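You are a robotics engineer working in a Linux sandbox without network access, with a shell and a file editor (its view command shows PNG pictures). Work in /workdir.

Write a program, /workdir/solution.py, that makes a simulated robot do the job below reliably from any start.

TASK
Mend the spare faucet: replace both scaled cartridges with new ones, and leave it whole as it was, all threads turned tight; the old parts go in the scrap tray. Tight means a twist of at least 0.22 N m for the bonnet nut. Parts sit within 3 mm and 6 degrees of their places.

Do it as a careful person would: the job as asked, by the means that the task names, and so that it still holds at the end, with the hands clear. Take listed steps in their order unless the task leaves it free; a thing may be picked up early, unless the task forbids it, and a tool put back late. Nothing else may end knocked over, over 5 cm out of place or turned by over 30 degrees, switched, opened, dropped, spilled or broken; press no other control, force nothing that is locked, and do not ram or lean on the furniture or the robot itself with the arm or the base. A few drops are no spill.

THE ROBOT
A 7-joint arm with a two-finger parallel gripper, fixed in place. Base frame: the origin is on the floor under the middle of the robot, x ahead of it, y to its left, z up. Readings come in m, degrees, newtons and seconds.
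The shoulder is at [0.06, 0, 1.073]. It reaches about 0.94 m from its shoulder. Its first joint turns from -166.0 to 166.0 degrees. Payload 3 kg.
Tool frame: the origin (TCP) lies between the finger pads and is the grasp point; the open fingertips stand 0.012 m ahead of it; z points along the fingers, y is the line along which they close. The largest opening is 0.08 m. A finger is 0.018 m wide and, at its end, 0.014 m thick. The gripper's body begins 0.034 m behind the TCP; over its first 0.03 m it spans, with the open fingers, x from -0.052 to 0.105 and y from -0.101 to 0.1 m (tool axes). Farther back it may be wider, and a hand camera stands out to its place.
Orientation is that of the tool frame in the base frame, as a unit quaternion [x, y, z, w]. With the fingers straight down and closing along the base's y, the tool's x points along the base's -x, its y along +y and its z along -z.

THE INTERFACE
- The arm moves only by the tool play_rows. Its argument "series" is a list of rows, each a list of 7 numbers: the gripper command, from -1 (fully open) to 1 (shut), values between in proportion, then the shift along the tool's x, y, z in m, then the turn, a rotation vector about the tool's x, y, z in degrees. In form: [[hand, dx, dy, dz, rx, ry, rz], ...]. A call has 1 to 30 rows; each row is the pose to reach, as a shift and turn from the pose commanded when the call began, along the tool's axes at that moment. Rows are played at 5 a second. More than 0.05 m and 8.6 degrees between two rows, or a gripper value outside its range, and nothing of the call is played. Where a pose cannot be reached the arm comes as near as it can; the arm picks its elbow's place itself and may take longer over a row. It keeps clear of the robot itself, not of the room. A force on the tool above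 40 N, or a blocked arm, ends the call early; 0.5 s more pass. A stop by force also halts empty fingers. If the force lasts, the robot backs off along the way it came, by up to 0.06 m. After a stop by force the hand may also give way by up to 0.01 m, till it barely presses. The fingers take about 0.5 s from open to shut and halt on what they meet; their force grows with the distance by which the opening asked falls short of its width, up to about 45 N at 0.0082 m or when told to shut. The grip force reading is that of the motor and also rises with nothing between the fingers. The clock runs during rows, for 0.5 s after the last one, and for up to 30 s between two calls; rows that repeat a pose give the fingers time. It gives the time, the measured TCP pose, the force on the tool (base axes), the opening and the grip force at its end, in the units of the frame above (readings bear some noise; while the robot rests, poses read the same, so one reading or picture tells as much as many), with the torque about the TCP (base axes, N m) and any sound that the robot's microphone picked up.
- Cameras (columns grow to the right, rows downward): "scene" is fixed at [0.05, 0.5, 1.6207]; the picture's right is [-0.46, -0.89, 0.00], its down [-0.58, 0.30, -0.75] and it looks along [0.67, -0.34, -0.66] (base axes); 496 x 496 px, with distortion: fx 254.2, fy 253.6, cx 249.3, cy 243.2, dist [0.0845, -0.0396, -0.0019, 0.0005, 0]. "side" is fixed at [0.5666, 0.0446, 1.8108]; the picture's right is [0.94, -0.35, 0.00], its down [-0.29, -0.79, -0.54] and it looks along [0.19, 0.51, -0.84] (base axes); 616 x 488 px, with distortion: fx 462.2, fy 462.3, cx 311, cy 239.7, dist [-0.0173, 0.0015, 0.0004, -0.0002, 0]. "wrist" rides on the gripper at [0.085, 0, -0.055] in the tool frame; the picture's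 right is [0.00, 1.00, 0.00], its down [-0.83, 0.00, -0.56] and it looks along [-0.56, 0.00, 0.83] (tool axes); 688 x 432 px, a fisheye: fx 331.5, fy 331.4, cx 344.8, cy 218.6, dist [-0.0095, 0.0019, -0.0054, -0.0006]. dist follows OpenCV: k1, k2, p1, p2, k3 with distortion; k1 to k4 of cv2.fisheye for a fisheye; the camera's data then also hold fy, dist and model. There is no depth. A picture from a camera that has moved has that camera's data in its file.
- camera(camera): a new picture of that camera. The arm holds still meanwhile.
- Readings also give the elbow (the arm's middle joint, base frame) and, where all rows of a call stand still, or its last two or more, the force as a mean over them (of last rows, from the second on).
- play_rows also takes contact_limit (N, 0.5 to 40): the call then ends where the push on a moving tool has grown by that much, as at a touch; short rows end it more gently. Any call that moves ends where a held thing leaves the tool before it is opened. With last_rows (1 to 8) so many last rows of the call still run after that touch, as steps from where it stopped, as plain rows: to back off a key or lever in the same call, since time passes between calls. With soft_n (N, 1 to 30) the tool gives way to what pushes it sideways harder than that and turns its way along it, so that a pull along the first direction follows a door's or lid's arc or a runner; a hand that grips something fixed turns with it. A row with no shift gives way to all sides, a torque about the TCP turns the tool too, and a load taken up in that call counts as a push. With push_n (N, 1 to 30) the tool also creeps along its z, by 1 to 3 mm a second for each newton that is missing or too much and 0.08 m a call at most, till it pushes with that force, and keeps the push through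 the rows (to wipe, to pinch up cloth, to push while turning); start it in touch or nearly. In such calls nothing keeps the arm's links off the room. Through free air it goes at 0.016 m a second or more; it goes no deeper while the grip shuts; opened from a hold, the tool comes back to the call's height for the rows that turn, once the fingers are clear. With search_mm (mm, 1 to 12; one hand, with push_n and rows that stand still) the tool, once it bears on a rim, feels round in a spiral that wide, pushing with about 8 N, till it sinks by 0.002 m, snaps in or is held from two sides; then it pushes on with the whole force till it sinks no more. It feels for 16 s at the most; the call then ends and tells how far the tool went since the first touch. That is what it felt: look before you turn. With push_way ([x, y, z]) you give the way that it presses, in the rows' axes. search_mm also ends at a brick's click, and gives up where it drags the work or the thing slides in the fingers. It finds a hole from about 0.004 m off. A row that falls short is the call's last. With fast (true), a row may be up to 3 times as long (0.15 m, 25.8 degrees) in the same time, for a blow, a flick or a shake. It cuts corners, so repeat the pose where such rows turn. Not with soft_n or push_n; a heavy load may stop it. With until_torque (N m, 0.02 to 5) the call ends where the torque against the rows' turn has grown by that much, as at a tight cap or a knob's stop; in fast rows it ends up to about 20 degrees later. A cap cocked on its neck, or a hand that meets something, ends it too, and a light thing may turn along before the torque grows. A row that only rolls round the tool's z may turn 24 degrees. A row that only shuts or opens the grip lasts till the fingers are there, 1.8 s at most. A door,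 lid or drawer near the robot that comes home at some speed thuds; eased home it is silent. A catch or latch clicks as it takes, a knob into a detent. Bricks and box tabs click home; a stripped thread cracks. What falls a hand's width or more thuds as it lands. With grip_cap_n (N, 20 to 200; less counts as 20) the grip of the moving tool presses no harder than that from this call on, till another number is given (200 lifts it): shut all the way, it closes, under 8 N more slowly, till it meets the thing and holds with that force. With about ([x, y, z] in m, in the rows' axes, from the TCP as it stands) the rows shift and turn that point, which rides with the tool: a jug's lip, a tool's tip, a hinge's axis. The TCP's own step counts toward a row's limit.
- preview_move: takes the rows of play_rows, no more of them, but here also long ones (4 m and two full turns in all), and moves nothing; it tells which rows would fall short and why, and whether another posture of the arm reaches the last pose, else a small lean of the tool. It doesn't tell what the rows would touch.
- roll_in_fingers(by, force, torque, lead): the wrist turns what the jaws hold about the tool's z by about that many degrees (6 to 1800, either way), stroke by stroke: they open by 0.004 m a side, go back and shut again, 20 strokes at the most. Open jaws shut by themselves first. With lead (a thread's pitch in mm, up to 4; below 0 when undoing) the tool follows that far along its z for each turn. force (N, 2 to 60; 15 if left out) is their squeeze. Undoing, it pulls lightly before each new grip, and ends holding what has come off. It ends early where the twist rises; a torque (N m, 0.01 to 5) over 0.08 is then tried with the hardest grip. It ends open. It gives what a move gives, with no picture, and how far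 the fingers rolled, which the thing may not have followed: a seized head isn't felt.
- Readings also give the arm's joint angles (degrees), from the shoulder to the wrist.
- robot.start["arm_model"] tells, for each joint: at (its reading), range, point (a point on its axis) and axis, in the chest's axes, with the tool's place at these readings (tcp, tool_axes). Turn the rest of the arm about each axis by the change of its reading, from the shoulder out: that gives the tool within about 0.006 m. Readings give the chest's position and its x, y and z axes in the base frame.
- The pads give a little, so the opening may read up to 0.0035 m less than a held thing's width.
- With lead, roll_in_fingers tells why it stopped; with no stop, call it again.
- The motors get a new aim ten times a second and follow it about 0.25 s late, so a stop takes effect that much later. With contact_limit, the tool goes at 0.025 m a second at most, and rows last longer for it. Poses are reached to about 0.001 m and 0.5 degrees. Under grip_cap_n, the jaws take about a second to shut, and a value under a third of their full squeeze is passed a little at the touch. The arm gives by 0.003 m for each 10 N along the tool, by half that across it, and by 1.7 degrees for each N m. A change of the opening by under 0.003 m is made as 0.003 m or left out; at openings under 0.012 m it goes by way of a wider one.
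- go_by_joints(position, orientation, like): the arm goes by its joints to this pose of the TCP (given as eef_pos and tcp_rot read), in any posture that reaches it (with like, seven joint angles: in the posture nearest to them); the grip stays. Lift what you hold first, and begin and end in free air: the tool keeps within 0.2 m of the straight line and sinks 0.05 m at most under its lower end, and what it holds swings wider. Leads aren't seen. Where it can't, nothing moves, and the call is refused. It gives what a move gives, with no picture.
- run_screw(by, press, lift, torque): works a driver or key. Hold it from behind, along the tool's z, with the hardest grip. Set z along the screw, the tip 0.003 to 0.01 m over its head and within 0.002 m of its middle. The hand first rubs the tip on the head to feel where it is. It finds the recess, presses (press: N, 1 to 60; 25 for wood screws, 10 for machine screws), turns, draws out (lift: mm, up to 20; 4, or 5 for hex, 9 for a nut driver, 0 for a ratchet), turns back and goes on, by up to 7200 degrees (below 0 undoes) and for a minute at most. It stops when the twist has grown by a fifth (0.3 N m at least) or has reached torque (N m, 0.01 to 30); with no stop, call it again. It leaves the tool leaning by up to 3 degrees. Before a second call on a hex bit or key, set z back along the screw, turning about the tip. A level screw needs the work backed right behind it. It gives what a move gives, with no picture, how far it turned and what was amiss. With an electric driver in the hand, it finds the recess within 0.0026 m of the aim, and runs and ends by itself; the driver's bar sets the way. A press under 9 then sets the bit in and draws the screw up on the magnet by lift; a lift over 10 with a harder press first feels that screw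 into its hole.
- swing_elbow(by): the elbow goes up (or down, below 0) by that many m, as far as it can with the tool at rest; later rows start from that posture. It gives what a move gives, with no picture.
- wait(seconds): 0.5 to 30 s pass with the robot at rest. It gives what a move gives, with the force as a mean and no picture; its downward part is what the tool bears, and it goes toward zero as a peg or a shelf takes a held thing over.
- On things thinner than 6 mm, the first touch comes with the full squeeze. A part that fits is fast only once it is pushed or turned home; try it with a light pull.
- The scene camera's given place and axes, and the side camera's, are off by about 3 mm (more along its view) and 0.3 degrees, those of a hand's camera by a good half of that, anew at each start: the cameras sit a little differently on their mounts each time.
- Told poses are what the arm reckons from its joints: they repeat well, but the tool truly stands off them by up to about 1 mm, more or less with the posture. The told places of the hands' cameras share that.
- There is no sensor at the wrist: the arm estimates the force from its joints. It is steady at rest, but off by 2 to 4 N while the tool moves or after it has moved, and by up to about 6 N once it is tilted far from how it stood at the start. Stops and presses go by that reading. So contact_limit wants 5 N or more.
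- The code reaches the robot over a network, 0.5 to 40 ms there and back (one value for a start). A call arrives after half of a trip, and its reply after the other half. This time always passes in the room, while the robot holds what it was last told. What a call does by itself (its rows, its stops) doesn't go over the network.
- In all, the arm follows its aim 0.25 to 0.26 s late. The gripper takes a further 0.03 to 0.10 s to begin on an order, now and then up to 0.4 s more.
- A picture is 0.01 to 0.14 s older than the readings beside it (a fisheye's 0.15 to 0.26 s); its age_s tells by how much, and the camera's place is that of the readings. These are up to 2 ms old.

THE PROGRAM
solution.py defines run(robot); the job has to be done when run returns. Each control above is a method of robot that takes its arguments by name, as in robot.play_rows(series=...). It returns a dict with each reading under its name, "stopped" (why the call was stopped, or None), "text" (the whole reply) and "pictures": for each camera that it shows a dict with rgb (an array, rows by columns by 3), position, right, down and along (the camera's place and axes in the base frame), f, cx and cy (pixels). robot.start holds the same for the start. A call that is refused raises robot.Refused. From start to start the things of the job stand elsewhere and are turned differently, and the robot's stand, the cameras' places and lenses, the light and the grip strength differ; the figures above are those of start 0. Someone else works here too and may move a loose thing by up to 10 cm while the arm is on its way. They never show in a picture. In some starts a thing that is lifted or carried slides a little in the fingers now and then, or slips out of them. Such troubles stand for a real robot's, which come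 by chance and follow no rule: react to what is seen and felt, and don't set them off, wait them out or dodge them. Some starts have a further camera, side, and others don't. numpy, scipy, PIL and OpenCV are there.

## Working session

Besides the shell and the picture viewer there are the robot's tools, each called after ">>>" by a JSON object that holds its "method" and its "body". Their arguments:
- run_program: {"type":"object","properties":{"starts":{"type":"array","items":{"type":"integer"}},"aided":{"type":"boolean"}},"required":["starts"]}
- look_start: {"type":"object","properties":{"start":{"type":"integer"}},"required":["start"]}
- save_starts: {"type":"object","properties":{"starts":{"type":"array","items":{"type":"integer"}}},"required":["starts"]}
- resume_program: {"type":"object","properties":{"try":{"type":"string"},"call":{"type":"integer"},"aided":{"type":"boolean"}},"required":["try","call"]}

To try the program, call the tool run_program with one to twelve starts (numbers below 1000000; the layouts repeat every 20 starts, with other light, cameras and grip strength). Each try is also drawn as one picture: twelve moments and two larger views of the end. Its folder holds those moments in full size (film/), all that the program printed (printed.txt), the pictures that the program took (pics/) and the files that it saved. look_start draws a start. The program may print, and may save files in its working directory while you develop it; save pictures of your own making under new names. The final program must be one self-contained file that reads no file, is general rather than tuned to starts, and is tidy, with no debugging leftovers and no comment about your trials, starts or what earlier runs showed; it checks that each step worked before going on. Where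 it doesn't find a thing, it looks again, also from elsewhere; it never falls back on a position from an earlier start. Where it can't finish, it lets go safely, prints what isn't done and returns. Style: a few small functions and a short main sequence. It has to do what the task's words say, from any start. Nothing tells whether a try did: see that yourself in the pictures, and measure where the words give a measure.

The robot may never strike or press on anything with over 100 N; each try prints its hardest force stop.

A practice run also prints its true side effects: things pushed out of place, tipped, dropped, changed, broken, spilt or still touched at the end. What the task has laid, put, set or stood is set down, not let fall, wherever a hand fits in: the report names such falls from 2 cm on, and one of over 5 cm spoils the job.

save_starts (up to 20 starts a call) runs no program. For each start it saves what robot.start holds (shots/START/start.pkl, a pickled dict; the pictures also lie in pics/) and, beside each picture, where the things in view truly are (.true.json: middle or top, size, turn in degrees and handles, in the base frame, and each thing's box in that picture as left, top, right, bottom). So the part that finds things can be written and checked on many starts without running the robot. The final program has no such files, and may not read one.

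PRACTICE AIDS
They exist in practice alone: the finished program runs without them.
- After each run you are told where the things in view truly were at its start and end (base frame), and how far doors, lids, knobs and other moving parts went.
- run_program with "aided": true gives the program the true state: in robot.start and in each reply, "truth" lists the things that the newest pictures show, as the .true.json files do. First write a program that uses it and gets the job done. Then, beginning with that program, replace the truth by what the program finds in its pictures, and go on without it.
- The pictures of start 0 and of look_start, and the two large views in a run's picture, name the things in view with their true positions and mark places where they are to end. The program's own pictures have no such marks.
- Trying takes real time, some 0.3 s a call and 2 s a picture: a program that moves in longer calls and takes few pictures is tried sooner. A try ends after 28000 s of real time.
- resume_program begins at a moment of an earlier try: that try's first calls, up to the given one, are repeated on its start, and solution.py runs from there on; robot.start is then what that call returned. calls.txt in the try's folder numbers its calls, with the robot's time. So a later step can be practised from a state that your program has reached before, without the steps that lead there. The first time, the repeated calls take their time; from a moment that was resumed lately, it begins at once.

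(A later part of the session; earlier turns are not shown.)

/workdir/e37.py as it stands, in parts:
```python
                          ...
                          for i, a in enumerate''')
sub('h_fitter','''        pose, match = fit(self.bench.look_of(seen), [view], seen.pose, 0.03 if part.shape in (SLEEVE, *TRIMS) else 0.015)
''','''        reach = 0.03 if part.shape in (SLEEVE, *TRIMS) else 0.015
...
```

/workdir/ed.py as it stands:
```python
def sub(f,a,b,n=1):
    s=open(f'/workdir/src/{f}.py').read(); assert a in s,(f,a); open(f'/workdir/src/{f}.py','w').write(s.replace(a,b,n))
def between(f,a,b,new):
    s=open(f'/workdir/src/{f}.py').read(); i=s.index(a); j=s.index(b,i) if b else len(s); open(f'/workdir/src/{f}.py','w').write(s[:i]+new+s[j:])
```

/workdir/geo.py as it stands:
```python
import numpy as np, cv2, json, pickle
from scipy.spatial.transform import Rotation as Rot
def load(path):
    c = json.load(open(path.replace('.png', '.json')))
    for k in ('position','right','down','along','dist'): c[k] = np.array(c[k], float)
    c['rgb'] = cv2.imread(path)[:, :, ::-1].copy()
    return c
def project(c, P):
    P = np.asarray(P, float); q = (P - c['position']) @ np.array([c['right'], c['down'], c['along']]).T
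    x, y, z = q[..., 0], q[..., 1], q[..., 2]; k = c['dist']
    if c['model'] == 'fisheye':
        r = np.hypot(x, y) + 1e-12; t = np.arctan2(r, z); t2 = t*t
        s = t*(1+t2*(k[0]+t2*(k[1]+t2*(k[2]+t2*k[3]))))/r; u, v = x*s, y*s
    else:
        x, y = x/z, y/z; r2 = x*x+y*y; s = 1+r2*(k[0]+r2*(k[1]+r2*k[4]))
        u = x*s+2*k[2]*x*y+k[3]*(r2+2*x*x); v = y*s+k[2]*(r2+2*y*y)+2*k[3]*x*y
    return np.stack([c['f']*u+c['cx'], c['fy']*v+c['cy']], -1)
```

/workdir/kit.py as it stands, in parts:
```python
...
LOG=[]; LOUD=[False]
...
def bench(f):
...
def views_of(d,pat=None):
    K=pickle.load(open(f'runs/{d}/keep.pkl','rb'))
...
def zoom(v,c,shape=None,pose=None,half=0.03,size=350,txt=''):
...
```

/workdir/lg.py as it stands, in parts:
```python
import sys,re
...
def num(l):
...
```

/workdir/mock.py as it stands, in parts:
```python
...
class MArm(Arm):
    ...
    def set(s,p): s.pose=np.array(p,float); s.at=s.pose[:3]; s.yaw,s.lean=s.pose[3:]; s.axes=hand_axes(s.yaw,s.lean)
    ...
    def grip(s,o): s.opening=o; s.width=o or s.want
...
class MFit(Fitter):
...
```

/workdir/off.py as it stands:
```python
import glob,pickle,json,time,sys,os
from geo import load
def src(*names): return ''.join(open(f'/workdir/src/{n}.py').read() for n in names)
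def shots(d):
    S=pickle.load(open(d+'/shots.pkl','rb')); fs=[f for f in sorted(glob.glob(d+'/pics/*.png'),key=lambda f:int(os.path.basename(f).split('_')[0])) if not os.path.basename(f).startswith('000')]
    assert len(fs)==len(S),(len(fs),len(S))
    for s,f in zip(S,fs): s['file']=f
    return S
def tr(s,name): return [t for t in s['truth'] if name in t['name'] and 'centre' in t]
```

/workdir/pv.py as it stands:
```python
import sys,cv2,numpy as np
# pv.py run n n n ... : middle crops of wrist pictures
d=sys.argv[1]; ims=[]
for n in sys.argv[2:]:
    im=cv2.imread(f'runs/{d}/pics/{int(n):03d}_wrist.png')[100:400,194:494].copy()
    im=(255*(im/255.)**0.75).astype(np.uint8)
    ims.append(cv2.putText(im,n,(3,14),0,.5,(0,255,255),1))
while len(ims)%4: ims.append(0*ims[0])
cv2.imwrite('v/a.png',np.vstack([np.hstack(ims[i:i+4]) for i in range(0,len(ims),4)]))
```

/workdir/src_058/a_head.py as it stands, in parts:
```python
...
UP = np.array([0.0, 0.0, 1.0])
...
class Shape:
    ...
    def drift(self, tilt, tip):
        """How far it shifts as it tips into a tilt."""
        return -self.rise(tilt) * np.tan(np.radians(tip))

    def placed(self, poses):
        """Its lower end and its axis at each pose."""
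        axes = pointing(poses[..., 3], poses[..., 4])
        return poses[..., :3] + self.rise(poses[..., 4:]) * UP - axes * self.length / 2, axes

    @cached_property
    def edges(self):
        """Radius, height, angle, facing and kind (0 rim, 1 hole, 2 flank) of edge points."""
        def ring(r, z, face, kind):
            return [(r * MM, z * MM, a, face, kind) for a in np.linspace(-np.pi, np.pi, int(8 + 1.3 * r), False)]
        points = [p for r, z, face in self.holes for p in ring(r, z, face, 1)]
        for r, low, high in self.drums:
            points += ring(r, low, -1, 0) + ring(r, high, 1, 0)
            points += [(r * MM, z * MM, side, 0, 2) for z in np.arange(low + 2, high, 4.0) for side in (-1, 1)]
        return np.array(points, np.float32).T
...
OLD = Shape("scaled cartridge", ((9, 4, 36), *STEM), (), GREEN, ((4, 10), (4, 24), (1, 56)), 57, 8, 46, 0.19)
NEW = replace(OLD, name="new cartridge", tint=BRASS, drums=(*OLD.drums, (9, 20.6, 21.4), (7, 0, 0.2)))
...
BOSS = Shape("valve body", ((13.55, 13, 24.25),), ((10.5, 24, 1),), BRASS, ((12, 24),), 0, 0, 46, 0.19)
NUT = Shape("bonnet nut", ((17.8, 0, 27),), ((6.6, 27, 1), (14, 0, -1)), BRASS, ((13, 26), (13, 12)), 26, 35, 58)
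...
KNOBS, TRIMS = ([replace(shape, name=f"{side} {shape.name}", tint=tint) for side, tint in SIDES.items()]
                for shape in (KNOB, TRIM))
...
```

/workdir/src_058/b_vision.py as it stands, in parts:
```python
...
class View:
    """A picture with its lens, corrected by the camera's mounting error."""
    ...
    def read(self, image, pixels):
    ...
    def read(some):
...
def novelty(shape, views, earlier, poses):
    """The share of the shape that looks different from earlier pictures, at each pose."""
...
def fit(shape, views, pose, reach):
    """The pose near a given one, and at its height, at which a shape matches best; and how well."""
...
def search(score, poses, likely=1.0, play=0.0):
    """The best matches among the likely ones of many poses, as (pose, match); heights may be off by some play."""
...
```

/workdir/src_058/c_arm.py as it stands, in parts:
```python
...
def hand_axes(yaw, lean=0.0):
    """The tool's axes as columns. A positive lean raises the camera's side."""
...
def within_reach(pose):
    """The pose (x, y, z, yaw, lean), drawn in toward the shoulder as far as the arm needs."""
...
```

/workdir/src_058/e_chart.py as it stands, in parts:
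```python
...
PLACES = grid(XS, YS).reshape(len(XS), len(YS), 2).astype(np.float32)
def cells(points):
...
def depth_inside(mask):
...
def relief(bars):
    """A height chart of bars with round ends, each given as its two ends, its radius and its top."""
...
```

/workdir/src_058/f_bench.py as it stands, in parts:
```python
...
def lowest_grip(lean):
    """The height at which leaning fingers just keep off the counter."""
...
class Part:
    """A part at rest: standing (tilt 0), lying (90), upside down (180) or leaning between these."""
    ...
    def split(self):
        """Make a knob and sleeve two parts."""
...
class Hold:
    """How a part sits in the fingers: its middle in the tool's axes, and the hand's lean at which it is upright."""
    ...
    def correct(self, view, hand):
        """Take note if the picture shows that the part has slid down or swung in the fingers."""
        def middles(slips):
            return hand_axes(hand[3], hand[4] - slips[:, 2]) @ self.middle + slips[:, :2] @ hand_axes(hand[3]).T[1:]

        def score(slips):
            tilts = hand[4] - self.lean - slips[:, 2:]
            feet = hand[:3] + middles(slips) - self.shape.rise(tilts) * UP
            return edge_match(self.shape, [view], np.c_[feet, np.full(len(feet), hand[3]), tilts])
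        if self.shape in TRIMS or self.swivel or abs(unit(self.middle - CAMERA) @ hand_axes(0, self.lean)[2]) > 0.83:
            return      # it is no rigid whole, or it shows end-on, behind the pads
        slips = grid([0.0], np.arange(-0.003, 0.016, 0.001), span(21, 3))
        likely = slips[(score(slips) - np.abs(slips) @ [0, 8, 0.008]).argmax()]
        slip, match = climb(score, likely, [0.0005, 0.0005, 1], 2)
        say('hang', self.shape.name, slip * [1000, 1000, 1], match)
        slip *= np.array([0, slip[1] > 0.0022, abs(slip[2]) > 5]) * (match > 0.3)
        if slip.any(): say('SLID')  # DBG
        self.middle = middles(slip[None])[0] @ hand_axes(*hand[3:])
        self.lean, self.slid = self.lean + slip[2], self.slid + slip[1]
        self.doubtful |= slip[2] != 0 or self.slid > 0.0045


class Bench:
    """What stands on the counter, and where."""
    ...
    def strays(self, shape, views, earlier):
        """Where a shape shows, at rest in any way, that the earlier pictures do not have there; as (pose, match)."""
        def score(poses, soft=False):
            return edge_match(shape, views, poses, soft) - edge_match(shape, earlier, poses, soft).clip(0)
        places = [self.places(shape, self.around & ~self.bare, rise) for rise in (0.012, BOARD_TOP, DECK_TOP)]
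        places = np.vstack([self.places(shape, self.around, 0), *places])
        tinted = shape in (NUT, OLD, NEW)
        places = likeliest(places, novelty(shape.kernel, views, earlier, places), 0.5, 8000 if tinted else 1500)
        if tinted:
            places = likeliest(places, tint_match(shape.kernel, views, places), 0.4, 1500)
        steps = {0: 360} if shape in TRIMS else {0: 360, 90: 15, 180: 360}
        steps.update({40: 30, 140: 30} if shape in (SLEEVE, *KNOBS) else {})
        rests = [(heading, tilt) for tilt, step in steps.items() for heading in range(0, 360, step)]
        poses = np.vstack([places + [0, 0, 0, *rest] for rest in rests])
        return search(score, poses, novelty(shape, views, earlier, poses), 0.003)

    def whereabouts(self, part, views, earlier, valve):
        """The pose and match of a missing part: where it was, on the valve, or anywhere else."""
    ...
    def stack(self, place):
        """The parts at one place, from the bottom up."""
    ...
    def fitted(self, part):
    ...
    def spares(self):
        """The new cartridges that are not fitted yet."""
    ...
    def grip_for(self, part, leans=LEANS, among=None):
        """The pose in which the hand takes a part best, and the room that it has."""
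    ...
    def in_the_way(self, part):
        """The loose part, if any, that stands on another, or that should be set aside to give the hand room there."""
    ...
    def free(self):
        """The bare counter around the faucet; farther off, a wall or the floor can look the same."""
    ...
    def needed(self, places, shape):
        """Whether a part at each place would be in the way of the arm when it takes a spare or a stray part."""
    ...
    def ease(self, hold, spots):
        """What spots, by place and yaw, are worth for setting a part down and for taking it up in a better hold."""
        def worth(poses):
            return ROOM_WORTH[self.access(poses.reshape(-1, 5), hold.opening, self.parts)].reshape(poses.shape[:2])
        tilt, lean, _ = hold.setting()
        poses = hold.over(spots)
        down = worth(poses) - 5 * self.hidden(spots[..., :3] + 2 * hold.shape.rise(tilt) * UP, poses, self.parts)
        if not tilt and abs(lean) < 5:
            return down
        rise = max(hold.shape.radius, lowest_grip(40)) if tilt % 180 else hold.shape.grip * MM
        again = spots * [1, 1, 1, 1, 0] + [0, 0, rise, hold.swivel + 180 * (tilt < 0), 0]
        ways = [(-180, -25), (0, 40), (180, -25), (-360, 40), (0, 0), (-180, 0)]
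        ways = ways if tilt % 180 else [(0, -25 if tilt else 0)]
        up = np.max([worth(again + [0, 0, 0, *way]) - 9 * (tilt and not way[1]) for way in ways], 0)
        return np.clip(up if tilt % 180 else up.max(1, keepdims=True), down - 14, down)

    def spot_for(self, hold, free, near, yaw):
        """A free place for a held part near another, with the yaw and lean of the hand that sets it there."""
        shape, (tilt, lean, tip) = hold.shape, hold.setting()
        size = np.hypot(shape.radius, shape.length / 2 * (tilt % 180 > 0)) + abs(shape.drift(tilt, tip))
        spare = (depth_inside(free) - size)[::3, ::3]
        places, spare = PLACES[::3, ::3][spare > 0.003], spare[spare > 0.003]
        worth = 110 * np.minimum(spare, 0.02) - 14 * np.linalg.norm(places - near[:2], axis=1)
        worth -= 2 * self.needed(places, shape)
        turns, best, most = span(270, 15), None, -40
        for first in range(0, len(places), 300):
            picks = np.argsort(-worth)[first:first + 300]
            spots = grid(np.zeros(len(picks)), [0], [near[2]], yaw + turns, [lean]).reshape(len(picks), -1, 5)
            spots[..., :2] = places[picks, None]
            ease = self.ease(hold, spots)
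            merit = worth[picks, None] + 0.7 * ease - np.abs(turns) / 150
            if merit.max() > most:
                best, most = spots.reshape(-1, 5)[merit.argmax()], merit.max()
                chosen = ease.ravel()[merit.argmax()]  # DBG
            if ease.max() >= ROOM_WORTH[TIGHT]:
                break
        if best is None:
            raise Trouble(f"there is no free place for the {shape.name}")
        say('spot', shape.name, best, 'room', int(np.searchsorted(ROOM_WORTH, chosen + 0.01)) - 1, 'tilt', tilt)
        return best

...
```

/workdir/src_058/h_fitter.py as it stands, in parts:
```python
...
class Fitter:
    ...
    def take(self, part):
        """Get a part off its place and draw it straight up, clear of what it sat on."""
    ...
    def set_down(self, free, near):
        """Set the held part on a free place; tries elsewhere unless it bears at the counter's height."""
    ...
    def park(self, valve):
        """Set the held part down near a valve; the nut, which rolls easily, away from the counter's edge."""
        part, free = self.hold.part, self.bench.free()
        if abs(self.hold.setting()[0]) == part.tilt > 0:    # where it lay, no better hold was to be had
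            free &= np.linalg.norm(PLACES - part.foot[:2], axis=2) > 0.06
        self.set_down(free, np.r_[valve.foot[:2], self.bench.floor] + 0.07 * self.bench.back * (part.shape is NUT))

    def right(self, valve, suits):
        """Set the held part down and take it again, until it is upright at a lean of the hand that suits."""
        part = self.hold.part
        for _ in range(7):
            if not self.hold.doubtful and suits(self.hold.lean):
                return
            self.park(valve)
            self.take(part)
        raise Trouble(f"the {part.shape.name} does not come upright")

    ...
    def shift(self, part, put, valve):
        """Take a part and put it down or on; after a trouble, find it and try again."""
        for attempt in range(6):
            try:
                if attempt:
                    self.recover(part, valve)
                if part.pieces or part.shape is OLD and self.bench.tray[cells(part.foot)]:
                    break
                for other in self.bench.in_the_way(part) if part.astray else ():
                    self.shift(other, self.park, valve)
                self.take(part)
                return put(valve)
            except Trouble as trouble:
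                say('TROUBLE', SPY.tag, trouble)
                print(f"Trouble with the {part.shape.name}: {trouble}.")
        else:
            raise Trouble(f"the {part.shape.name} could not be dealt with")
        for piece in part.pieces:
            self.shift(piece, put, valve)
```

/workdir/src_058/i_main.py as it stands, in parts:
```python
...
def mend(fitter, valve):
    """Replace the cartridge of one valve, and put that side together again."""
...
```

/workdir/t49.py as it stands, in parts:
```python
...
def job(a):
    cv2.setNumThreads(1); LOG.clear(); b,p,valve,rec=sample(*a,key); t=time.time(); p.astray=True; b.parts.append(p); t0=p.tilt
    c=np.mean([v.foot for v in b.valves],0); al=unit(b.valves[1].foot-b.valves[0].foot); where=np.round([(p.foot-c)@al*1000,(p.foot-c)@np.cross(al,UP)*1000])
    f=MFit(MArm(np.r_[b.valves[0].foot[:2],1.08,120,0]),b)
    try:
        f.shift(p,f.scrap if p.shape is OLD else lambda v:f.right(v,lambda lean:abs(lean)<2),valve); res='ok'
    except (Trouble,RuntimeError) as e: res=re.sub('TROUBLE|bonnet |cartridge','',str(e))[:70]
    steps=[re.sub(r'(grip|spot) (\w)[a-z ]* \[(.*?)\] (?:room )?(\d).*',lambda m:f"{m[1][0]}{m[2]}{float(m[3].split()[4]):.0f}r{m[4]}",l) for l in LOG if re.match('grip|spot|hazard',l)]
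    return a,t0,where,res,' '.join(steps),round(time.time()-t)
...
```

```bash
cd /workdir && python3 lg.py 059_start531 '#.*(nut|TROUBLE)' | grep -v "nominal\|hang" | cut -c1-170 | head -22; echo; python3 lg.py 059_start555 'new|gap' | grep -v nominal | cut -c1-150 | sed -n '1,60p' | grep -v "grasp new\|lift new" | head -36
```

```text
#50 [78] grip bonnet nut [0.6264,0.5174,0.9438,30.4,0.0] 2 part [0.6264,0.5174,0.9178,0.0,0.0]
#53 [83] see bonnet nut [0.6277,0.5176,0.9178,0.0,0.0] moved [1.3,0.125] match 0.6437
#91 [160] spot bonnet nut [0.5175,0.5575,0.8598,135.6,-0.2422] room 4 t0
#99 [174] see bonnet nut [0.5164,0.5588,0.8598,135.9,0.0] moved [-1.125,1.3] match 0.7587
#168 [293] grip bonnet nut [0.5164,0.5588,0.8858,135.9,0.0] 4 part [0.5164,0.5588,0.8598,135.9,0.0]
#171 [299] see bonnet nut [0.5141,0.5431,0.8598,135.9,0.0] moved [-2.3,-15.6] match 0.083
#171 [299] TROUBLE grasp bonnet nut the bonnet nut is not where it should be
#198 [337] found bonnet nut [0.5393,0.4735,0.862,0.0,0.0,0.8574] [0.5395,0.4735,0.8613,0.0,180.0,0.5732] [0.537,0.4702,0.859,47.25,90.0,0.3548] [0.5358,0.4717,0.8643,198.
#198 [337] grip bonnet nut [0.5393,0.4735,0.8858,170.9,0.0] 0 part [0.5393,0.4735,0.8598,0.0,0.0]
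#198 [337] TROUBLE grasp bonnet nut the hand has no room at the bonnet nut
#225 [390] found bonnet nut [0.5394,0.4736,0.8598,0.0,0.0,0.8843] [0.5395,0.4735,0.8602,0.0,0.0,0.834] [0.5395,0.4735,0.8605,0.0,180.0,0.5713] [0.537,0.4702,0.8594,48.0,9
#225 [390] grip bonnet nut [0.5394,0.4736,0.8858,170.9,0.0] 0 part [0.5394,0.4736,0.8598,0.0,0.0]
#225 [390] TROUBLE grasp bonnet nut the hand has no room at the bonnet nut
#252 [442] found bonnet nut [0.5397,0.4736,0.8598,0.0,0.0,0.8834] [0.5395,0.4735,0.8609,0.0,0.0,0.843] [0.5395,0.4735,0.8609,0.0,180.0,0.5645] [0.537,0.4702,0.8594,48.0,9
#252 [442] grip bonnet nut [0.5397,0.4736,0.8858,170.9,0.0] 0 part [0.5397,0.4736,0.8598,0.0,0.0]
#252 [442] TROUBLE grasp bonnet nut the hand has no room at the bonnet nut
#279 [497] found bonnet nut [0.5396,0.4738,0.8598,0.0,0.0,0.8642] [0.5395,0.4737,0.8609,0.0,0.0,0.8272] [0.5395,0.4737,0.8605,0.0,180.0,0.558] [0.5368,0.4712,0.859,47.25,
#279 [497] grip bonnet nut [0.5396,0.4738,0.8858,170.9,0.0] 0 part [0.5396,0.4738,0.8598,0.0,0.0]
#279 [497] TROUBLE grasp bonnet nut the hand has no room at the bonnet nut
#306 [553] found bonnet nut [0.5393,0.4737,0.8617,0.0,0.0,0.8738] [0.5394,0.4737,0.8598,0.0,0.0,0.8667] [0.5393,0.4735,0.862,0.0,180.0,0.5891] [0.5378,0.4697,0.8594,48.0,
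#306 [553] grip bonnet nut [0.5393,0.4737,0.8858,170.9,0.0] 0 part [0.5393,0.4737,0.8598,0.0,0.0]
#306 [553] TROUBLE grasp bonnet nut the hand has no room at the bonnet nut

#47 [76] gap [0.1651,0.5721,0.0]
#97 [175] gap [0.0798,-0.0178,0.8]
#125 [228] gap [1.1139,-0.3902,0.1]
#128 [230] grip new [0.5172,0.543,0.9168,49.8,0.0] 5 part [0.5172,0.543,0.8598,0.0,0.0]
#132 [240] see new [0.5167,0.5438,0.8598,0.0,0.0] moved [-0.5625,0.75] match 0.5397
#138 [248] hang new [0.6,1.1,1.3] 0.4455
139 [251.3] offer new n=12  p=[0.5915,0.4196,1.0145] yaw=50.1 lean=0.2 F=[0.4,-0.1,-0.4] Mz=0.01 w=0.0078 gf=30.0
#140 [251] hang new [0.3,0.0,-0.6] 0.3411
141 [252.6] offer new n=2 L12 p=[0.5911,0.4201,1.0024] yaw=49.5 lean=-0.4 F=[0.1,-0.9,0.1] Mz=0.06 w=0.0078 gf=29.6
142 [255.9] offer new n=20 L8 p=[0.5917,0.4204,0.9788] yaw=50.1 lean=0.2 F=[1.1,0.8,-5.0] Mz=0.12 w=0.0078 gf=29.9 stop 14: TOUCH
143 [257.8] offer new n=12 L8 p=[0.5915,0.4198,0.9774] yaw=50.1 lean=-0.2 F=[0.9,0.2,-2.5] Mz=0.09 w=0.0078 gf=30.1 stop 7: TOUCH
144 [259.6] offer new n=12 L8 p=[0.5915,0.4198,0.9772] yaw=49.9 lean=0.0 F=[0.4,-0.1,-0.5] Mz=0.07 w=0.0078 gf=30.1 stop 6: TOUCH
#144 [260] gap [0.2269,-0.0457,14.4]
#156 [280] top new -0.0001
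#172 [310] gap [-0.3263,0.8464,6.1]
#223 [418] gap [-0.1635,0.3637,-0.2]
#245 [457] gap [0.0248,0.3595,-0.2]
#299 [561] gap [0.2167,0.8512,0.5]
#325 [604] gap [-0.0141,0.7804,-0.4]
#328 [607] grip new [0.4655,0.5812,0.9168,55.0,-20.0] 5 part [0.4655,0.5812,0.8598,0.0,0.0]
#332 [615] see new [0.4649,0.5819,0.8598,0.0,0.0] moved [-0.5625,0.6875] match 0.5109
#339 [623] hang new [-0.1,10.0,0.25] 0.3914
#339 [623] spot new [0.645,0.145,0.8598,54.8,-19.9] room 5 t0
340 [632.0] set new n=22  p=[0.5328,0.4188,1.07] yaw=54.9 lean=-19.9 F=[0.9,0.4,0.0] Mz=-0.08 w=0.0069 gf=30.3
341 [636.9] set new n=22  p=[0.6464,0.145,1.0678] yaw=54.9 lean=-20.0 F=[0.7,0.7,0.3] Mz=0.03 w=0.0069 gf=30.5
342 [639.9] set new n=12  p=[0.6446,0.1447,0.9606] yaw=55.0 lean=-19.8 F=[1.1,0.4,0.8] Mz=0.06 w=0.0069 gf=30.3
#343 [640] hang new [0.3,1.75,1.6] 0.478
344 [641.1] set new n=2 L12 p=[0.6454,0.1453,0.948] yaw=55.0 lean=-19.9 F=[0.3,2.3,-0.4] Mz=-0.1 w=0.0069 gf=30.2
345 [642.0] set new n=2 L12 p=[0.6446,0.1452,0.9491] yaw=54.6 lean=-20.2 F=[0.5,0.8,-0.4] Mz=-0.07 w=0.0069 gf=30.0
346 [644.9] set new n=22 L5 p=[0.6454,0.145,0.9282] yaw=54.6 lean=-20.2 F=[0.1,0.3,2.4] Mz=0.01 w=0.0069 gf=30.3 stop 12: TOUCH
#346 [645] gap [0.4342,0.0486,1.0001]
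347 [645.8] set new n=1  p=[0.6454,0.145,0.9282] yaw=54.6 lean=-20.2 F=[0.4,0.5,1.9] Mz=0.01 w=0.0207 gf=0.1
348 [646.9] set new n=3  p=[0.6452,0.1451,0.9565] yaw=54.6 lean=-20.0 F=[1.2,0.1,0.4] Mz=-0.01 w=0.0207 gf=0.1
#349 [647] see new [0.6455,0.1451,0.8598,54.6,0.0] moved [0.5,0.125] match 0.5025
#349 [647] grip new [0.6455,0.1451,0.9168,54.6,0.0] 5 part [0.6455,0.1451,0.8598,54.6,0.0]
#352 [650] see new [0.6454,0.1455,0.8598,54.6,0.0] moved [-0.125,0.375] match 0.4679
```

```bash
cd /workdir && python3 lg.py 039_start438 '#.*(spot bonnet|found|TROUBLE)' | cut -c1-120; cat > t71.py <<'EOF'
import mock,glob
from mock import *
# room at a standing nut on every free place near its parking spots
def job(d):
    cv2.setNumThreads(1); out=[]; b=bench(d+'/keep.pkl'); b.shows_tray=lambda *a:True
    class F(MFit):
        def shift(s,part,put,valve):
            if put==s.screw_on:
                b.parts.remove(part); fr=depth_inside(b.free())>0.0178+0.003; b.parts.append(part)
                P=PLACES[::6,::6][fr[::6,::6]]; r=np.linalg.norm(P-part.foot[:2],axis=1); P=P[(r>0.03)&(r<0.1)]
                out.append((pickle.dumps([(p.shape.name,p.foot,p.yaw) for p in b.parts]),P))
            MFit.shift(s,part,put,valve)
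    f=F(MArm(np.r_[b.valves[0].foot[:2],1.02,170,0]),b)
    for v in b.valves[::-1]: mend(f,v)
    return d,out
if __name__=='__main__':
    with Pool(2) as P: R=P.map(job,sorted(glob.glob('runs/057_*')+glob.glob('runs/053_start51[0146789]')+['runs/053_start506']))
    pickle.dump(R,open('v/moved.pkl','wb')); print([len(o[1]) for d,out in R for o in out])
EOF
python3 t71.py; cat > t72.py <<'EOF'
from mock import *
SH={s.name:s for s in (BOSS,OLD,NEW,NUT,*TRIMS)}
def setup(d,blob):
    b=bench(d+'/keep.pkl'); b.parts=[Part(SH[n],f,yaw=y) for n,f,y in pickle.loads(blob)]; b.valves=[p for p in b.parts if p.shape is BOSS]; return b
def job(a):
    cv2.setNumThreads(1); d,blob,P=a; b=setup(d,blob); nut=b.parts[-1]; nut.astray=True; res=[]
    mid=np.mean([v.foot for v in b.valves],0)
    for p in P[np.random.default_rng(0).permutation(len(P))[:10]]:
        nut.foot=np.r_[p,b.floor]; pose,room=b.grip_for(nut); free=b.grip_for(nut,among=[q for q in b.parts if b.fitted(q)])[1] if room<2 else room
        res.append((d,blob,p,room,free,pose,(nut.foot-mid)@b.back,(nut.foot-mid)@np.cross(UP,b.back)))
    return res
if __name__=='__main__':
    R=pickle.load(open('v/moved.pkl','rb'))
    with Pool(2) as P: res=sum(P.map(job,[(d,*o) for d,out in R for o in out]),[])
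    pickle.dump(res,open('v/moved2.pkl','wb'))
    print(len(res),np.bincount([r[3] for r in res]),np.bincount([r[4] for r in res]))
    print([(r[0][-3:],round(r[6]*1000),round(r[7]*1000)) for r in res if r[4]==0])
EOF
time python3 t72.py; python3 - <<'EOF'
from kit import *
V=views_of('059_start531','recover')[:12]
c=np.array([0.545,0.46,0.90])
cv2.imwrite('v/a.png',np.hstack([zoom(V[i][1],c,half=0.09,size=320) for i in (2,5,8,9)]))
EOF
```

```text
#95 [187] spot bonnet nut [0.42,0.5875,0.86,76.0,0.1007] room 5 t0
#288 [583] spot bonnet nut [0.615,0.3175,0.86,187.0,0.2907] room 5 t0
#353 [708] TROUBLE grasp bonnet nut the bonnet nut is not where it was
#380 [738] found bonnet nut [0.6063,0.2642,0.8615,0.0,0.0,0.8462] [0.606,0.2645,0.863,0.0,180.0,0.661] [0.6068,0.2645,0.
[18, 18, 13, 10, 32, 15, 18, 35, 33, 12, 19, 13, 17, 23, 24, 27, 28, 58, 22, 18, 28, 6, 21, 23, 27, 14, 13, 13, 19, 19, 14, 16, 16, 15, 26, 32, 2, 37, 26, 18]
388 [ 16  53  63  72 117  67] [ 14  38  68  77 124  67]
[('511', 135, -124), ('516', -113, -34), ('516', -110, -49), ('516', -78, -57), ('519', 161, -118), ('519', 161, -133), ('522', -75, 79), ('522', 123, -114), ('522', 125, -129), ('523', 143, -131), ('524', -81, -95), ('525', 133, -127), ('528', 151, -87), ('528', 156, -101)]
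real	0m46.200s
user	1m22.853s
sys	0m6.026s
```

View /workdir/v/a.png

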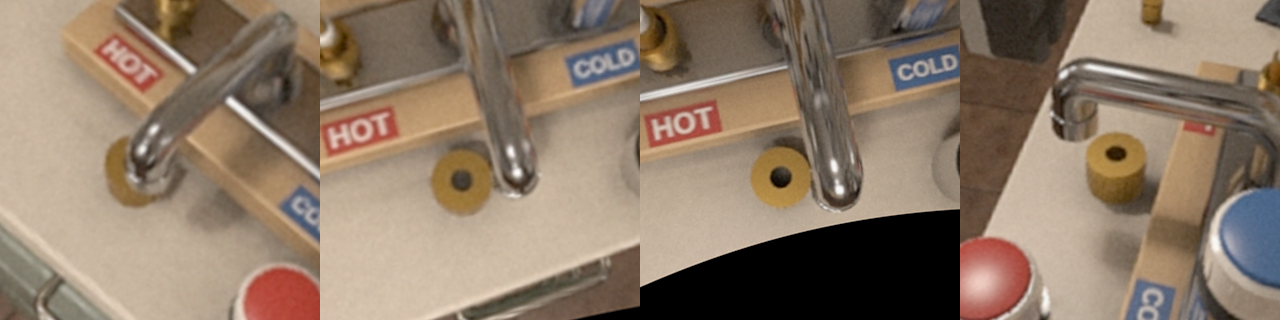

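```bash
cd /workdir && sed -n '/def load/,/^def /p' off.py | head -12; cat > t73.py <<'EOF'
from kit import *
K=pickle.load(open('runs/059_start555/keep.pkl','rb'))
ref=views_of('059_start555')[20]; A=Rotation.from_quat(ref[0]['rot']).as_matrix(); P=ref[1].picture
C=np.array([P[k] for k in ('right','down','along')]); R=C@A; off=(np.array(P['position'])-ref[0]['at'])@A
def hand(v):
    P=v.picture; A=np.array([P[k] for k in ('right','down','along')]).T@R; at=np.array(P['position'])-A@off
    return np.r_[at,np.degrees(np.arctan2(-A[0,1],A[1,1])),np.degrees(np.arctan2(A[2,0],-A[2,2]))]
LOUD[0]=True; ims=[]
for n in (155,161,163,170,177,184,195,202):
    v=View(load(f'runs/058_start555/pics/{n:03d}_wrist.png'),K['mount']); h=hand(v); print(n,h)
    if n==155: print(fit(NEW,[v],np.array([.517,.544,.8598,0,0]),0.015)); lean=h[4]; continue
    H=Hold(Part(NEW,np.zeros(3)),np.r_[0,0,.057,h[3],lean]); 
    nom=np.r_[h[:3]+hand_axes(*h[3:])@H.middle-NEW.length/2*UP,0,0]
    H.correct(v,h)
    if n<190 and n>161: print('    boss',fit(BOSS,[v],np.array([.592,.419,.9058,0,0]),0.015))
    ims.append(zoom(v,nom[:3]+0.03*UP,NEW,nom,half=0.045,size=300,txt=str(n)))
cv2.imwrite('v/a.png',np.hstack([ims[i] for i in (0,1,4,5)]))
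EOF
python3 t73.py; python3 lg.py 059_start555 'see valve' | head -3
```

```text
155 [ 0.518  0.542  0.956 49.949  0.007]
(array([0.517, 0.544, 0.86 , 0.   , 0.   ]), np.float64(0.5472377203648386))
161 [ 0.516  0.544  0.948 49.632 -0.457]
    hang new cartridge [0.062 9.    2.875] 0.224
163 [ 0.59   0.421  1.015 49.615 -0.095]
    hang new cartridge [0.312 7.375 1.375] 0.154
    boss (array([0.59 , 0.421, 0.906, 0.   , 0.   ]), np.float64(0.3877716064453125))
170 [ 0.591  0.421  1.014 50.079  0.09 ]
    hang new cartridge [-0.312 -0.125 -3.875] 0.111
    boss (array([0.59 , 0.419, 0.906, 0.   , 0.   ]), np.float64(0.3867569863796234))
177 [ 0.59   0.42   1.014 50.075 -0.004]
    hang new cartridge [1.    3.062 1.625] 0.151
    boss (array([0.59 , 0.421, 0.906, 0.   , 0.   ]), np.float64(0.3793327808380127))
184 [ 0.591  0.421  1.015 49.522 -0.152]
    hang new cartridge [-0.563  0.188 -1.125] 0.114
    boss (array([0.591, 0.42 , 0.906, 0.   , 0.   ]), np.float64(0.3788679838180542))
195 [ 0.592  0.498  0.949 49.933  0.425]
    hang new cartridge [-0.312  2.688  2.125] 0.133
202 [ 0.668  0.497  0.949 49.912 -0.12 ]
    hang new cartridge [0.625 7.688 0.   ] 0.116
#104 [186] see valve body [0.5917,0.4198,0.9058,0.0,0.0] moved [0.25,-0.125] match 0.3704
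#140 [251] see valve body [0.5912,0.4198,0.9058,0.0,0.0] moved [-0.5,0.0] match 0.4932
#168 [300] see valve body [0.5914,0.4198,0.9058,0.0,0.0] moved [0.125,0.0] match 0.4751
```

View /workdir/v/a.png

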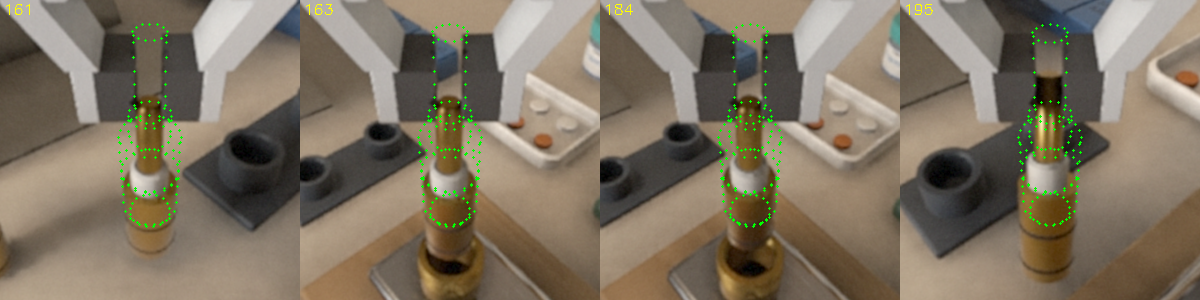

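```bash
cd /workdir && cat > t74.py <<'EOF'
from kit import *
exec(open('t73.py').read().split('LOUD')[0].split('\n',1)[1])
LOUD[0]=True
def V(ns): return [View(load(f'runs/058_start555/pics/{n:03d}_wrist.png'),K['mount']) for n in ns]
early=V([3,6,8,10,12,15,17,19,23,25,28,30])
b=Bench(K['feet'],K['stations'],early); fl=b.floor
valve=b.valves[1]; _,old,nut,trim=b.stack(valve.foot); new=min(b.spares(),key=lambda p:-p.foot[0])
old.foot=np.array([.525,.122,fl+.004]); nut.foot=np.array([.465,.241,fl]); trim.foot=np.array([.473,.483,fl]); b.parts.remove(new); new.foot=np.array([.668,.497,fl])
S=[[213,216,218,220,222,224,226,228,230,232,235,237],[247,249,251,253,256,258,260,262,264,266,268,270],[279,281,283,285,287,289,291,294,296,298,300,302]]
if __name__=='__main__':
  for s in S: b.whereabouts(new,V(s),early,valve)
  for n in (208,241,274,306,313,318,323,326,333): print(n,hand(V([n])[0]))
EOF
python3 t74.py | cut -c1-260; python3 pv.py 058_start555 274 306 313 318 323 326 333; grep -h " hang " runs/0[345][0-9]_*/log.txt | python3 -c "
import sys,re,numpy as np,collections
D=collections.defaultdict(list)
for l in sys.stdin:
    m=re.search(r'hang (.*?) \[(.*?)\] ([-0-9.]+)',l)
    if m: D[m[1]].append(float(m[3]))
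for k,v in D.items(): print(k,len(v),np.percentile(v,[0,.5,1,2,5,50]).round(2))"
```

```text
    spare [0.517 0.542 0.86  0.    0.   ] 0.394
    spare [0.466 0.581 0.86  0.    0.   ] 0.359
    found new cartridge [ 0.483  0.243  0.866 15.75  90.     0.271] [ 0.483  0.241  0.867  4.5   90.     0.257] [ 0.474  0.255  0.87  57.    90.     0.235] [  0.48    0.23    0.87  332.25   90.      0.224]
    found new cartridge [ 0.663  0.52   0.864 61.5   90.     0.268] [ 0.482  0.246  0.868 27.    90.     0.263] [ 0.484  0.24   0.864  9.    90.     0.255] [  0.484   0.24    0.864 369.     90.      0.255]
    found new cartridge [ 0.483  0.244  0.866 16.5   90.     0.262] [ 0.484  0.241  0.866 10.5   90.     0.252] [  0.484   0.241   0.865 369.75   90.      0.251] [ 0.477  0.253  0.869 46.5   90.     0.25 ]
208 [ 0.668  0.498  0.956 49.916 -0.161]
241 [   0.457    0.238    0.913 -155.711    4.976]
274 [ 0.457  0.237  0.913 33.632 -5.021]
306 [ 0.656  0.511  0.905 80.803 -5.103]
313 [ 0.657  0.512  0.909 81.07  -5.082]
318 [ 0.641  0.095  0.91  21.132 -5.424]
323 [ 0.64   0.095  0.905 21.139 -5.396]
326 [ 0.638  0.092  0.906 21.656 -4.928]
333 [ 0.636  0.091  0.908 22.615 -5.103]
hot knob and sleeve 287 [0.2  0.21 0.22 0.23 0.25 0.43]
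bonnet nut 707 [0.18 0.44 0.48 0.55 0.63 0.88]
scaled cartridge 502 [0.33 0.37 0.38 0.41 0.47 0.62]
new cartridge 380 [0.25 0.33 0.34 0.35 0.38 0.49]
cold knob and sleeve 160 [0.26 0.28 0.28 0.29 0.32 0.46]
sleeve 62 [0.42 0.42 0.43 0.44 0.45 0.61]
hot knob 53 [0.1  0.11 0.12 0.13 0.17 0.55]
cold knob 25 [0.13 0.13 0.14 0.14 0.2  0.53]
```

View /workdir/v/a.png

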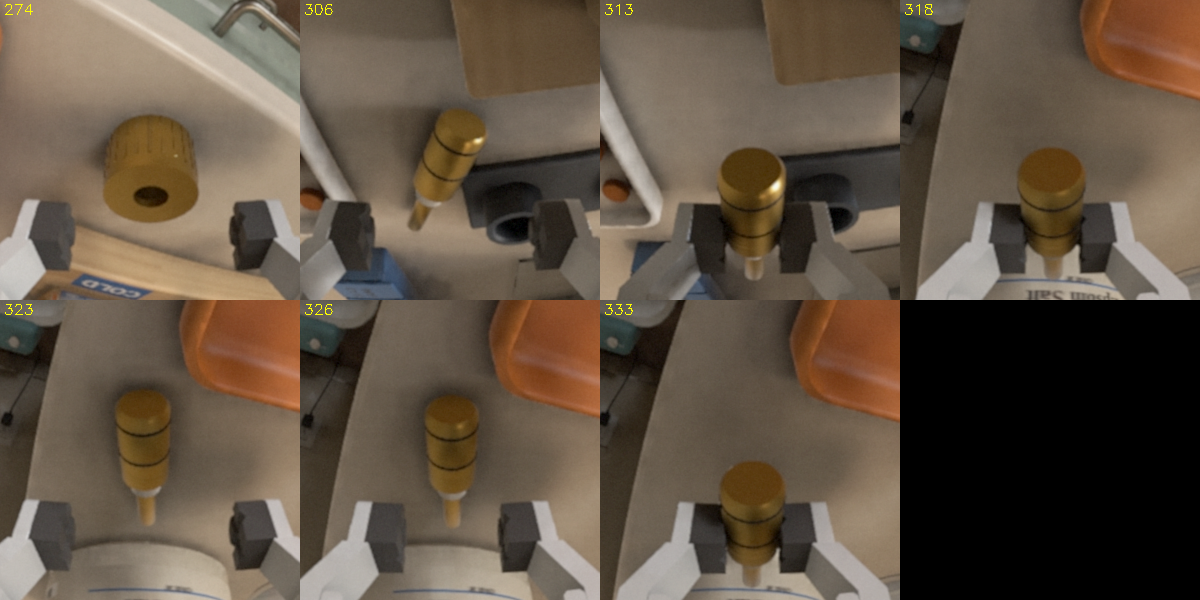

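```bash
cd /workdir && cat > t75.py <<'EOF'
import mock,glob
from mock import *
from t72 import setup
# dry run of righting a lying part, with trim and nut parked
def job(a):
    cv2.setNumThreads(1); d,blob,name,seed=a; b=setup(d,blob); LOG.clear(); rng=np.random.default_rng(seed); shape={'new':NEW,'nut':NUT,'knob':KNOBS[0]}[name]
    valve=[v for v in b.valves if len(b.stack(v.foot))==2][0]
    if name=='new': b.parts.remove(b.stack(valve.foot)[1])
    if name=='nut': b.parts.pop()
    P=PLACES[(depth_inside(b.free())>0.022)&(np.linalg.norm(PLACES-valve.foot[:2],axis=2)<0.2)]
    part=Part(shape,np.r_[P[rng.integers(len(P))],b.floor],rng.uniform(0,360),90,yaw=60,astray=True); b.parts.append(part)
    f=MFit(MArm(np.r_[valve.foot[:2],1.05,60,0]),b); f.travel=lambda p:f.arm.set(within_reach(p))
    try:
        for o in b.in_the_way(part): f.shift(o,f.park,valve)
        f.take(part); f.right(valve,lambda l:abs(l)<(2 if name=='nut' else 32)); r='ok'
    except (Trouble,RuntimeError) as e: r=str(e)[4:20]
    rooms=[int(m[1]) for l in LOG for m in [re.search(r'^grip.*?\] (\d) part',l)] if m]
    return r,sum('spot '+shape.name in l for l in LOG),min(rooms[1:],default=5),d[-3:],seed
if __name__=='__main__':
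    import collections
    R=pickle.load(open('v/moved.pkl','rb'))
    for name in sys.argv[1:]:
        t=time.time()
        with Pool(2) as P: res=P.map(job,[(d,o[0],name,i*2+j) for i,(d,out) in enumerate(R) for j,o in enumerate(out)],1)
        print(name,sorted(collections.Counter(r[:2] for r in res).items()),np.bincount([r[2] for r in res]),round(time.time()-t),[r[3:] for r in res if r[0]!='ok'])
EOF
python3 t75.py new knob nut
cat > e38.py <<'EOF'
from ed import *
sub('f_bench','np.arange(-0.003, 0.016, 0.001)','np.arange(-0.003, 0.024 if self.shape.slender else 0.016, 0.001)')
sub('f_bench','''        poses = np.vstack([places + [0, 0, 0, *rest] for rest in rests])
        return search(score, poses, novelty(shape, views, earlier, poses), 0.003)
''','''        poses = np.vstack([places + [0, 0, 0, *rest] for rest in rests])
        apart = ~relief([part.bar for part in self.parts])[cells(shape.spine(poses))].any(0)
        return search(score, poses, novelty(shape, views, earlier, poses) * apart, 0.003)
''')
sub('a_head','''    @cached_property
    def edges(self):''','''    def spine(self, poses):
        """Points along its axis at each pose, up to a radius from its ends."""
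        ends, axes = self.placed(poses)
        inset = min(self.radius, self.length / 2)
        return np.linspace(ends + inset * axes, ends + (self.length - inset) * axes, 5)

    @cached_property
    def edges(self):''')
sub('f_bench','''        rise = max(hold.shape.radius, lowest_grip(40)) if''','''        steep = 55 if hold.shape.slender else 45
        rise = max(hold.shape.radius, lowest_grip(steep)) if''')
sub('f_bench','(0, 40), (180, -25), (-360, 40)','(0, steep), (180, -25), (-360, steep)')
between('f_bench','        size = np.hypot(shape.radius','        turns, best, most','''        size = shape.radius + abs(shape.drift(tilt, tip)) + 0.007 * (tilt % 180 > 0)
        spare = depth_inside(free) - size
        places = PLACES[::3, ::3][spare[::3, ::3] > 0.003]
        worth = 110 * np.minimum(spare[cells(places)], 0.02) - 14 * np.linalg.norm(places - near[:2], axis=1)
        worth -= 2 * self.needed(places, shape)
        if abs(tilt) == hold.part.tilt > 0:     # where it lay, no better hold was to be had
            worth -= 8 * (np.linalg.norm(places - hold.part.foot[:2], axis=1) < 0.05)
''')
sub('f_bench','''            ease = self.ease(hold, spots)
''','''            rests = spots * [1, 1, 1, 1, 0] + [0, 0, 0, hold.swivel, tilt]
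            ease = np.where(spare[cells(shape.spine(rests))].min(0) > 0.003, self.ease(hold, spots), -99)
''')
between('h_fitter','        part, free = self.hold.part, self.bench.free()','    def right(','''        near = np.r_[(self.arm.at if self.hold.doubtful else valve.foot)[:2], self.bench.floor]
        self.set_down(self.bench.free(), near + 0.07 * self.bench.back * (self.hold.shape is NUT))

''')
sub('h_fitter','"""Set the held part down near a valve; the nut','"""Set the held part down close by; the nut')
sub('h_fitter','for attempt in range(6):','for attempt in range(8):')
EOF
PYTHONPATH=. python3 e38.py; python3 t73.py | grep hang; python3 t74.py | grep found | cut -c1-200; python3 t75.py new knob nut
```

```text
new [(('e is no free pla', 0), 5), (('e is no free pla', 1), 4), (('e is no free pla', 2), 1), (('hand has no room', 0), 5), (('new cartridge do', 7), 8), (('new cartridge do', 8), 1), (('ok', 1), 2), (('ok', 2), 10), (('ok', 3), 2), (('ok', 4), 2)] [ 0  1  7  9  9 14] 114 [('506', 0), ('511', 4), ('514', 6), ('514', 7), ('516', 8), ('516', 9), ('517', 10), ('518', 12), ('519', 14), ('519', 15), ('520', 17), ('521', 18), ('521', 19), ('523', 22), ('523', 23), ('524', 24), ('524', 25), ('525', 27), ('527', 28), ('527', 29), ('528', 31), ('532', 32), ('533', 34), ('539', 38)]
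knob [(('cold knob does n', 7), 2), (('cold knob does n', 8), 1), (('e is no free pla', 0), 1), (('hand has no room', 0), 4), (('ok', 1), 1), (('ok', 2), 13), (('ok', 3), 11), (('ok', 4), 5), (('ok', 5), 2)] [ 0  2  5 13 12  8] 139 [('516', 8), ('516', 9), ('519', 15), ('520', 17), ('532', 32), ('533', 34), ('535', 36), ('539', 39)]
nut [(('hand has no room', 0), 1), (('ok', 1), 5), (('ok', 2), 31), (('ok', 3), 2), (('ok', 6), 1)] [ 0  1  3 11 19  6] 142 [('525', 27)]
    hang new cartridge [ 0.125 21.5   -0.5  ] 0.433
    hang new cartridge [ 0.312 21.438 -1.125] 0.466
    hang new cartridge [ 0.563 21.375 -0.125] 0.41
    hang new cartridge [ 0.75  21.188  0.875] 0.452
    hang new cartridge [ 0.312 20.875  3.   ] 0.4
    hang new cartridge [-0.312  2.688  2.125] 0.133
    hang new cartridge [0.625 7.688 0.   ] 0.116
    found new cartridge [ 0.663  0.521  0.862 61.5   90.     0.269] [0.589 0.421 0.906 0.    0.    0.193] [  0.646   0.492   0.862 239.25   90.      0.162] [  0.666   0.524   0.855 236.25   90.      0
    found new cartridge [ 0.663  0.52   0.864 61.5   90.     0.268] [0.589 0.42  0.907 0.    0.    0.199] [0.936 0.223 0.86  0.    0.    0.164] [  0.662   0.52    0.861 236.25   90.      0.158]
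    found new cartridge [ 0.663  0.522  0.862 61.5   90.     0.268] [0.589 0.42  0.907 0.    0.    0.196] [  0.662   0.52    0.86  236.25   90.      0.155] [0.935 0.225 0.86  0.    0.    0.155]
Still running in the background as job /tmp/bash_jobs.1000/d46b2adb6918 (pid 8287).
```

```bash
sleep 330; tail -n 3 /tmp/bash_jobs.1000/d46b2adb6918/stdout
```

```text
    found new cartridge [ 0.663  0.52   0.864 61.5   90.     0.268] [0.589 0.42  0.907 0.    0.    0.199] [0.936 0.223 0.86  0.    0.    0.164] [  0.662   0.52    0.861 236.25   90.      0.158]
    found new cartridge [ 0.663  0.522  0.862 61.5   90.     0.268] [0.589 0.42  0.907 0.    0.    0.196] [  0.662   0.52    0.86  236.25   90.      0.155] [0.935 0.225 0.86  0.    0.    0.155]
new [(('hand has no room', 0), 5), (('new cartridge do', 7), 8), (('new cartridge do', 8), 1), (('ok', 1), 2), (('ok', 2), 16), (('ok', 3), 3), (('ok', 4), 3), (('ok', 5), 1), (('ok', 6), 1)] [ 0  3  5 11 13  8] 367 [('514', 6), ('514', 7), ('516', 9), ('517', 10), ('518', 12), ('519', 15), ('520', 17), ('521', 18), ('523', 22), ('524', 25), ('525', 26), ('525', 27), ('535', 36), ('539', 38)]
```

```bash
cd /workdir && kill -- -$(cat /tmp/bash_jobs.1000/d46b2adb6918/pid); cat > t76.py <<'EOF'
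from t75 import *
R=pickle.load(open('v/moved.pkl','rb'))
def one(k):
    d,out=R[k//2]; r=job((d,out[k%2][0],sys.argv[1],k))
    return r,[re.sub(r'\s+',' ',l).replace('new cartridge','') for l in LOG if re.match('grip|spot',l)][:6]
with Pool(2) as P:
    for r,L in P.map(one,map(int,sys.argv[2:]),1): print(r,*L,sep='\n  ')
EOF
python3 t76.py new 6 10 18 22
```

```text
('new cartridge do', 7, 4, '514', 6)
  grip  [ 0.48 0.352 0.877 103.578 -5. ] 4 part [ 0.47 0.375 0.86 123.578 90. ]
  spot  [ 0.51 0.34 0.86 73.578 -5. ] room 0 tilt 90
  grip  [ 0.506 0.327 0.877 73.578 -5. ] 4 part [ 0.51 0.34 0.86 73.578 90. ]
  spot  [ 0.458 0.355 0.86 73.578 -5. ] room 0 tilt 90
  grip  [ 0.454 0.342 0.877 73.578 -5. ] 5 part [ 0.458 0.355 0.86 73.578 90. ]
  spot  [ 0.51 0.347 0.86 58.578 -5. ] room 0 tilt 90
('new cartridge do', 7, 2, '517', 10)
  grip hot knob and sleeve [ 0.668 0.512 0.907 47.071 0. ] 4 part [0.668 0.512 0.86 0. 0. ]
  spot hot knob and sleeve [ 0.458 0.647 0.86 47.071 0. ] room 4 tilt 0
  grip  [ 0.658 0.58 0.877 74.765 -15. ] 2 part [ 0.665 0.605 0.86 74.765 90. ]
  spot  [ 0.48 0.19 0.86 -30.235 -15. ] room 2 tilt 90
  grip  [ 0.458 0.203 0.876 -30.235 -5. ] 5 part [ 0.48 0.19 0.86 -30.235 90. ]
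  spot  [ 0.48 0.273 0.86 -30.235 -5. ] room 1 tilt 90
('new cartridge do', 7, 3, '521', 18)
  grip bonnet nut [ 0.51 0.558 0.886 -75.262 35. ] 3 part [0.51 0.558 0.86 0. 0. ]
  spot bonnet nut [ 0.458 0.482 0.86 74.738 35. ] room 4 tilt 0
  grip  [ 0.524 0.527 0.876 78.269 5. ] 3 part [ 0.525 0.512 0.86 258.269 90. ]
  spot  [ 0.517 0.543 0.86 78.269 5. ] room 3 tilt -90
  grip  [ 0.52 0.556 0.876 78.269 5. ] 3 part [ 0.517 0.543 0.86 258.269 90. ]
  spot  [ 0.517 0.543 0.86 78.269 5. ] room 3 tilt -90
('new cartridge do', 8, 3, '523', 22)
  grip  [ 0.409 0.664 0.916 62.281 0. ] 5 part [0.409 0.664 0.859 0. 0. ]
  spot  [ 0.615 0.558 0.859 62.281 0. ] room 5 tilt 0
  grip  [ 0.462 0.7 0.876 91.746 -5. ] 3 part [ 0.47 0.725 0.859 71.746 90. ]
  spot  [ 0.405 0.723 0.859 61.746 -5. ] room 0 tilt 90
  grip  [ 0.398 0.71 0.876 61.746 -5. ] 5 part [ 0.405 0.723 0.859 61.746 90. ]
  spot  [ 0.405 0.393 0.859 61.746 -5. ] room 0 tilt 90
```

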